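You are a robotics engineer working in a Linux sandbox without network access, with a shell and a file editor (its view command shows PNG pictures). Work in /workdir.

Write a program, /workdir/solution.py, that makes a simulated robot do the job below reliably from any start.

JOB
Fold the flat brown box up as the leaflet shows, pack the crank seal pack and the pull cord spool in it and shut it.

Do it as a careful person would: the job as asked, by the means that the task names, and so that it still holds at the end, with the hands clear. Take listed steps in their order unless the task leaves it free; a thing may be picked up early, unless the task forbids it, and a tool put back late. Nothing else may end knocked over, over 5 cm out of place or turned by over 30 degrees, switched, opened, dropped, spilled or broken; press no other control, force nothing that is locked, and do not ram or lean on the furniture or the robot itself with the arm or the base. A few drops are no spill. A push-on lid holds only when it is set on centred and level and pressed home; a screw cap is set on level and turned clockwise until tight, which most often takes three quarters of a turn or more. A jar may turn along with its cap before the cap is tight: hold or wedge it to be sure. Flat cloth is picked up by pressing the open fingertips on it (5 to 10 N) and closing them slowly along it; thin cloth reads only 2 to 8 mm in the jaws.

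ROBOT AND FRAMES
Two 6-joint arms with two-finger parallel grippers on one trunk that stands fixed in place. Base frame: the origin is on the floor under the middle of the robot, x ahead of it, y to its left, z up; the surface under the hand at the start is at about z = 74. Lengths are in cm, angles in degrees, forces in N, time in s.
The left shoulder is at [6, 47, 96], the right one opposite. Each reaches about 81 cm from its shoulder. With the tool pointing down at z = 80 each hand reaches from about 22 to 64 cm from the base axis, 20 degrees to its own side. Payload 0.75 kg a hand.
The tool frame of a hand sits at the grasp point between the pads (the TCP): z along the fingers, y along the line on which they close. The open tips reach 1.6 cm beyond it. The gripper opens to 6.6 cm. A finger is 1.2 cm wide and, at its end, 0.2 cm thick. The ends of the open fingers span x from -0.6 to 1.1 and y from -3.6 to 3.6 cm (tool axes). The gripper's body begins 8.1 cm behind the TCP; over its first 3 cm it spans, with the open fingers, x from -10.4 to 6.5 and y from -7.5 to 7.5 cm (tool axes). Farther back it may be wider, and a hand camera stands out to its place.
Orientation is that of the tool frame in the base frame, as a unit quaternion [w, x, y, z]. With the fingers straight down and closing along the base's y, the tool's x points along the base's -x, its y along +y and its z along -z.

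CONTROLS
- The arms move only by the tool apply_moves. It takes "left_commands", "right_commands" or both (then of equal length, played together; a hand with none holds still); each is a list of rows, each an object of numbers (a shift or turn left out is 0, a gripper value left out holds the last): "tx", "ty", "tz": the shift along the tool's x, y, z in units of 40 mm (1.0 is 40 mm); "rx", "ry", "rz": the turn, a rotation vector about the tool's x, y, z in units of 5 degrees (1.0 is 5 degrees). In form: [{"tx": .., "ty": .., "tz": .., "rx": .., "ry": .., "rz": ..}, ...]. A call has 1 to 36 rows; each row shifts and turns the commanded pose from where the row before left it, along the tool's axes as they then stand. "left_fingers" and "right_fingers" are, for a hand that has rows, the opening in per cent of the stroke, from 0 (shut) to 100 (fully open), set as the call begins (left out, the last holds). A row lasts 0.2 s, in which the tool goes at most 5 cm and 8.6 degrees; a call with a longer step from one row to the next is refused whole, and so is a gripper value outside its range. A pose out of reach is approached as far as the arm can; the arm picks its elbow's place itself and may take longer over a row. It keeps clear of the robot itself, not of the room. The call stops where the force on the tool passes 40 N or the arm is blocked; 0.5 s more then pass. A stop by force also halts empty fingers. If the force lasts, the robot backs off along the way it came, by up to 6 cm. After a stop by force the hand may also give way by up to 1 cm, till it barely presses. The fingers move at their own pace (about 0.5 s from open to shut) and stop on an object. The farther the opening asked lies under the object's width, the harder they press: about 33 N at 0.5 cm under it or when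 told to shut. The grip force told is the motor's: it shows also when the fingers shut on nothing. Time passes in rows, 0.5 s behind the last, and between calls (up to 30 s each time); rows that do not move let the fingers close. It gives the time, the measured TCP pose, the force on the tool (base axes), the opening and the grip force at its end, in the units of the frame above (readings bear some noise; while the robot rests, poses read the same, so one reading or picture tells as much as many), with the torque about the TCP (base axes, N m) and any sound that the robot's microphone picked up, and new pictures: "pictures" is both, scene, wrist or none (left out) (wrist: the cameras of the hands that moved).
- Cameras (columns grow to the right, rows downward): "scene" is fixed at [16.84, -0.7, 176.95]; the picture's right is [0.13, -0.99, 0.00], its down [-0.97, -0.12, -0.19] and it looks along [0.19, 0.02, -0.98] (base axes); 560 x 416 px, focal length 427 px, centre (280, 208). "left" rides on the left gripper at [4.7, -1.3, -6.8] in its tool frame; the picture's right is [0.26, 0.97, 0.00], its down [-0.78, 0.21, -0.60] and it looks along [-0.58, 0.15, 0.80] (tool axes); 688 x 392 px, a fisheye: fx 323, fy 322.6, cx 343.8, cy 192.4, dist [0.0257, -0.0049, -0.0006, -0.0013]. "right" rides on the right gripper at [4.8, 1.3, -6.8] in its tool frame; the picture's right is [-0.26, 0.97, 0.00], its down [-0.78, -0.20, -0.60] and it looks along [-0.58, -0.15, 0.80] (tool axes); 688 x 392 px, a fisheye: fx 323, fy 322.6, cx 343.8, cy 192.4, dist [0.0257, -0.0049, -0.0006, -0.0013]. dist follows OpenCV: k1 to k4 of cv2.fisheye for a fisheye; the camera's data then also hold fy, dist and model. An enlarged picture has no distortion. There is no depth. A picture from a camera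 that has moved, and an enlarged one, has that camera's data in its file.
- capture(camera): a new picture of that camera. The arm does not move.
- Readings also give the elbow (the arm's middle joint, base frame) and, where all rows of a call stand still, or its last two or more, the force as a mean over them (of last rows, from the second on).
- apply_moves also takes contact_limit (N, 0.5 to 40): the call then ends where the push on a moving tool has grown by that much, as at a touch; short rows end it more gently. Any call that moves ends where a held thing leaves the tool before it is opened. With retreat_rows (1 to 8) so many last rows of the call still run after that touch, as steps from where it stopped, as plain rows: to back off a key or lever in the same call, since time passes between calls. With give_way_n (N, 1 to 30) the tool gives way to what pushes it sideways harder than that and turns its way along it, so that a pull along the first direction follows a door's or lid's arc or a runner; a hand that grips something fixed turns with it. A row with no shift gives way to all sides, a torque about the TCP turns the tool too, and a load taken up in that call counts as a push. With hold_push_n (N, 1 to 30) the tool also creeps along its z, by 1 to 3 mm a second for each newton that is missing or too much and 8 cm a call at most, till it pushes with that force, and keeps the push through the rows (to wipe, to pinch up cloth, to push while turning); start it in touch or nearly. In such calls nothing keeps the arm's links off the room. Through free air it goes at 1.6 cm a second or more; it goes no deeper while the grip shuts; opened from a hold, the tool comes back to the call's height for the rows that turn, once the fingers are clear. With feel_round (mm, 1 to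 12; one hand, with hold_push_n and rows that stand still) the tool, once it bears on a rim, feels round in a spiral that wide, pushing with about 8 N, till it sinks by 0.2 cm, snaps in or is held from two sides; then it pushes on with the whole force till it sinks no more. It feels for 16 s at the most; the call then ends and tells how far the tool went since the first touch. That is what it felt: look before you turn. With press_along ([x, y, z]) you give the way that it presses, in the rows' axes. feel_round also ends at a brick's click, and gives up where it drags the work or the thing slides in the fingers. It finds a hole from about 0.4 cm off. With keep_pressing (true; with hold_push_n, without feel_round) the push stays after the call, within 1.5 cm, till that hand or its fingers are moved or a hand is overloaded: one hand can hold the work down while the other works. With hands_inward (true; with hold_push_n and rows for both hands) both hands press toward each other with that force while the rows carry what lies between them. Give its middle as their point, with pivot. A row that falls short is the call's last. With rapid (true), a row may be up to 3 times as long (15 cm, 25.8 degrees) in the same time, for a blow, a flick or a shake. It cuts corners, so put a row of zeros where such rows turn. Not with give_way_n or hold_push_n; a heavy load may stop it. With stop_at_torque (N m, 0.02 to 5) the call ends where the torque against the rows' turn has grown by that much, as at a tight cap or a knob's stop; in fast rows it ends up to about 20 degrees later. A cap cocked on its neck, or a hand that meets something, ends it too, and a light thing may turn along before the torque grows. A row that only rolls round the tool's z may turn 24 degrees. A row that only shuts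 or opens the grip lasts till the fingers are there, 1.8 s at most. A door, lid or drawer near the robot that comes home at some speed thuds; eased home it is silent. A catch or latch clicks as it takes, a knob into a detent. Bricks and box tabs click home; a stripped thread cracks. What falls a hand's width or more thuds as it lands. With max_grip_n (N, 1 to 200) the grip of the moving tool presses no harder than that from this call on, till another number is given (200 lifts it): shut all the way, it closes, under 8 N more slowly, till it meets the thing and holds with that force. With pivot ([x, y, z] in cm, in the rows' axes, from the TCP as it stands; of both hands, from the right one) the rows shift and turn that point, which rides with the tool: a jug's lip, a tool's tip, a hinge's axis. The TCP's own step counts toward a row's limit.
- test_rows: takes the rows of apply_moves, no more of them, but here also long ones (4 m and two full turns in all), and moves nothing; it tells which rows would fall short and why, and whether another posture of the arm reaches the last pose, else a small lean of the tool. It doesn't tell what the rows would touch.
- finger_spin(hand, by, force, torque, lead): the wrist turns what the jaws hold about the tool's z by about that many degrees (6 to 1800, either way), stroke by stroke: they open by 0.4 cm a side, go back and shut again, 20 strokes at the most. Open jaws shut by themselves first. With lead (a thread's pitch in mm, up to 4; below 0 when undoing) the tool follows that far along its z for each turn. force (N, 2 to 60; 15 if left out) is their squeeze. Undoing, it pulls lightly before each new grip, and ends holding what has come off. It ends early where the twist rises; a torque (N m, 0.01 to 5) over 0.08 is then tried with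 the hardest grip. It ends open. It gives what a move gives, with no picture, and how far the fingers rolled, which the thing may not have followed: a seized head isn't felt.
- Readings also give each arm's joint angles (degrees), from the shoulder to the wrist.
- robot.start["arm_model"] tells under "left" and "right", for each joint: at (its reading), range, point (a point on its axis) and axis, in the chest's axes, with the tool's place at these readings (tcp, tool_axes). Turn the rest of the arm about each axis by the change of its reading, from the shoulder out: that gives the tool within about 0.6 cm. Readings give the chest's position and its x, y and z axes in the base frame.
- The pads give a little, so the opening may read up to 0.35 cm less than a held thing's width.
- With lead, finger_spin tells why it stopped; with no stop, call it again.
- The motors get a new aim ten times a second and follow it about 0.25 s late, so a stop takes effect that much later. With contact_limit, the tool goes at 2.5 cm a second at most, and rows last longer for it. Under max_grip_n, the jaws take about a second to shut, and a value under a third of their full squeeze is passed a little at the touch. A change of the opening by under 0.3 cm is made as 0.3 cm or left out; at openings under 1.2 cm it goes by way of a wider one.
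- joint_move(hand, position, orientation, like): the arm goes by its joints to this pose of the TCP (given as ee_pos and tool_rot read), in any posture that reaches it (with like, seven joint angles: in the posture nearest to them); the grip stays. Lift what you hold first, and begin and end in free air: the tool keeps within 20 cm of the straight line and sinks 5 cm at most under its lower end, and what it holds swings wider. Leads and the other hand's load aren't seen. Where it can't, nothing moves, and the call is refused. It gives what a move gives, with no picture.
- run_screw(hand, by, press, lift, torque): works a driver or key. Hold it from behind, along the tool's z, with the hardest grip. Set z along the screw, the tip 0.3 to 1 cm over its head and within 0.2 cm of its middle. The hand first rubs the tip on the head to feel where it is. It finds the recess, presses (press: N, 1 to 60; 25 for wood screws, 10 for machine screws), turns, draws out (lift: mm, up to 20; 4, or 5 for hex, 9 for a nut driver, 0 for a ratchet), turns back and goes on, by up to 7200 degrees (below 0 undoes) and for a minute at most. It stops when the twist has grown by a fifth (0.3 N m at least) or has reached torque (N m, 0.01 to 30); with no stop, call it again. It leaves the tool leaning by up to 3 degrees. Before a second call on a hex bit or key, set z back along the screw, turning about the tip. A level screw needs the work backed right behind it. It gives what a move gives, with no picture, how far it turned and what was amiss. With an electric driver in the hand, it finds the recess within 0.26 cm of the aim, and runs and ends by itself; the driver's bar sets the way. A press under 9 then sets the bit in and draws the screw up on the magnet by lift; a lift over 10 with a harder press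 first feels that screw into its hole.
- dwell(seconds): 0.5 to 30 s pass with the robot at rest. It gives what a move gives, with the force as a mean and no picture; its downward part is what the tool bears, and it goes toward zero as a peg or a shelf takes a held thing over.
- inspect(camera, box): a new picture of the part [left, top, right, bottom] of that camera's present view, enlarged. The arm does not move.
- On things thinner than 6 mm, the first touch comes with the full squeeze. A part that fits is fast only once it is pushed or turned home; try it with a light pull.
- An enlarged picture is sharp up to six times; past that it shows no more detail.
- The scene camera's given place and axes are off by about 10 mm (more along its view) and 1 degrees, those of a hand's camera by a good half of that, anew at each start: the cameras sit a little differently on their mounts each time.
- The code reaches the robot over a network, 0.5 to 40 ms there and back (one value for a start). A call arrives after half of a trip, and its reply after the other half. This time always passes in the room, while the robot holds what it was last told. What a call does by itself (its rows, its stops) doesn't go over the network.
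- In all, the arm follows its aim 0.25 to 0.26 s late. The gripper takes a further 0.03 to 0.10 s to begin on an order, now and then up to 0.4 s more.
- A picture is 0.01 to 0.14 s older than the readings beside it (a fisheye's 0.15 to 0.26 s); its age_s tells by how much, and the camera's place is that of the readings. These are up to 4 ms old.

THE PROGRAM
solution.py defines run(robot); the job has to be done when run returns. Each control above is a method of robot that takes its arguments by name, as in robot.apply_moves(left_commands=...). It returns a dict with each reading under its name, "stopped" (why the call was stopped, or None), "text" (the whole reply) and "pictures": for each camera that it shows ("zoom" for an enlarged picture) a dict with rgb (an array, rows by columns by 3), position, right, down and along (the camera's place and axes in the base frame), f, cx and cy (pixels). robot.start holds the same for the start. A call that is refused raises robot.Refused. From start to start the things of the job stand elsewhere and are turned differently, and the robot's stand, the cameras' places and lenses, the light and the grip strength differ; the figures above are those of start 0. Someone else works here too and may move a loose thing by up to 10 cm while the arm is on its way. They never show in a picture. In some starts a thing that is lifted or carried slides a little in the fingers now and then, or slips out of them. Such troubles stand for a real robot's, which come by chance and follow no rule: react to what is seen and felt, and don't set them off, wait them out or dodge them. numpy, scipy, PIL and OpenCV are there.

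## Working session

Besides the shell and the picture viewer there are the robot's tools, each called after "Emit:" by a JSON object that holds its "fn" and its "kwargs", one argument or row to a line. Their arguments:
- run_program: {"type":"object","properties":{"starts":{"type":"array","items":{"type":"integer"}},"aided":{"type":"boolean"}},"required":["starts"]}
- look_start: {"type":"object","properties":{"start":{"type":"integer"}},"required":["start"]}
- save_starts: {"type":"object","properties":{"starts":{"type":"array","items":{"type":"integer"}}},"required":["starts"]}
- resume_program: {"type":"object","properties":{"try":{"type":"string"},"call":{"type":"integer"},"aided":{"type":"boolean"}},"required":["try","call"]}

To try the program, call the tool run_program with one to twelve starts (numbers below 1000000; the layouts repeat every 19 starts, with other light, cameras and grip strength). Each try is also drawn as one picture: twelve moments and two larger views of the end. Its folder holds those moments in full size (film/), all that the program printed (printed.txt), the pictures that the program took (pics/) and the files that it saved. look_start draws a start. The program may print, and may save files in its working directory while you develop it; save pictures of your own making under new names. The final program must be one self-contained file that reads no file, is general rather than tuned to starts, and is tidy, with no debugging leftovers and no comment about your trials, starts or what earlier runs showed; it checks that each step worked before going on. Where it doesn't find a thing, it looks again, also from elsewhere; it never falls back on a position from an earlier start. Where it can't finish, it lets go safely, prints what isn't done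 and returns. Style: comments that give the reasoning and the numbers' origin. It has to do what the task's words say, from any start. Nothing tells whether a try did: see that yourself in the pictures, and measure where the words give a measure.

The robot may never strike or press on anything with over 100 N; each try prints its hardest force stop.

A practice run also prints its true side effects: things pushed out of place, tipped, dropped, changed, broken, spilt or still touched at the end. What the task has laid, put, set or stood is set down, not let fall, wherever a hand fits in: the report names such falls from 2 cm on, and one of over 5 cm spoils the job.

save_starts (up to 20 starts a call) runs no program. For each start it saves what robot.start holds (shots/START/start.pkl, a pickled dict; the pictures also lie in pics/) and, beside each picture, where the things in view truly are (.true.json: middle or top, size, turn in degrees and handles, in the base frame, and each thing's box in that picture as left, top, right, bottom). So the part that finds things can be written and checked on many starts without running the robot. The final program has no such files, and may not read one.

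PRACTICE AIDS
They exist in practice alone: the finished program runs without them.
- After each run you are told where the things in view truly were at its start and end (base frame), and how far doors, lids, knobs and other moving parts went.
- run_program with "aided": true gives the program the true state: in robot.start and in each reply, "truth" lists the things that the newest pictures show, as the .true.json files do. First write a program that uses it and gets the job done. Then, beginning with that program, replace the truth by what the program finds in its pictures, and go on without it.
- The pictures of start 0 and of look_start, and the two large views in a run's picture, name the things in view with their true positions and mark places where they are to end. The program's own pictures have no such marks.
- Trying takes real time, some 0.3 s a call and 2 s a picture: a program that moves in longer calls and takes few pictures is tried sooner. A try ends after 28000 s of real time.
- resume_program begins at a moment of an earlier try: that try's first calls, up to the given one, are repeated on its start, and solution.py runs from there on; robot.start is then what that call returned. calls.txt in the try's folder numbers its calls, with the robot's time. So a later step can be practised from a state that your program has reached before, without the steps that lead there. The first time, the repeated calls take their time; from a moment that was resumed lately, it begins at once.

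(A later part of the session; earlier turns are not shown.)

View /workdir/pics/z.png

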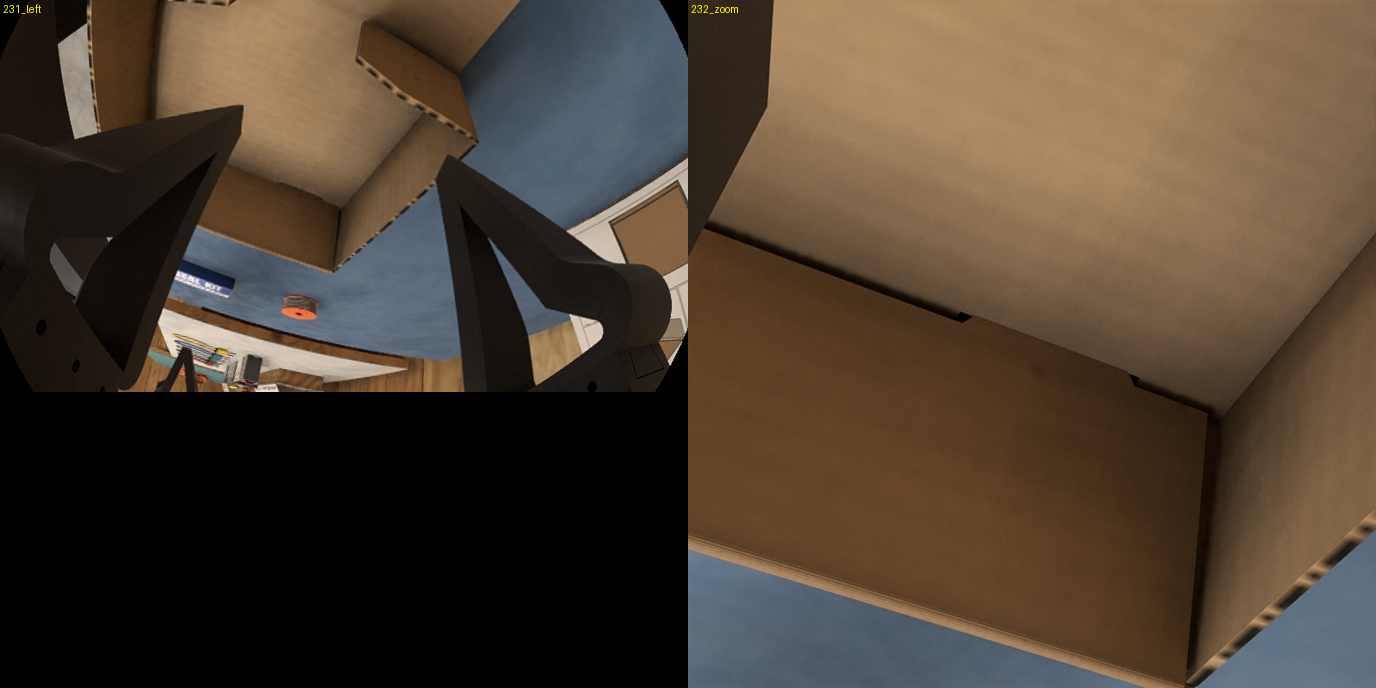

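```bash
cd /workdir; wc -l src/*.py dev/*.py; cat solution.py
```

```text
   91 src/a_math.py
  182 src/b_arm.py
  136 src/c_cam.py
  172 src/d_card.py
   86 src/dev.py
   73 src/e_room.py
  137 src/e_scene.py
   68 src/f_rig.py
  100 dev/core.py
   18 dev/d1.py
   29 dev/dry.py
   18 dev/dyn.py
   22 dev/dyn2.py
   15 dev/hand.py
   22 dev/kin0.py
   46 dev/lib0.py
   11 dev/mont.py
  265 dev/ops0.py
   26 dev/rect.py
   15 dev/rect2.py
   13 dev/t1.py
   34 dev/t2.py
   53 dev/t3.py
    9 dev/t4.py
   11 dev/t5.py
   11 dev/t6.py
   10 dev/t7.py
   68 dev/vis.py
    4 dev/waist.py
 1745 total
import sys
sys.path.insert(0,'/workdir/dev')
from ops0 import *
def run(robot):
    rig=load(robot,'040_start1/front')
    go(rig,right=at(rig,(0,-25,12),(0,20,0)))
    go(rig,left=at(rig,(3,6,9),(0,-15,-80)),fingers={'left':6.6})
    v=rig.views('left')[0]; x=v.picture.project(vec(4.5,-6.9,.5),v.box_pose(rig.scene.state)); log(x)
    r=robot.inspect(camera='left',box=[int(x[0]-80),int(x[1]-50),int(x[0]+80),int(x[1]+50)])
    log([k for k in r if k!='pictures']); log(rig.reply['text'])
    log([t for t in rig.reply['truth'] if 'inner' in t['name'] or 'top' in t['name']])
```

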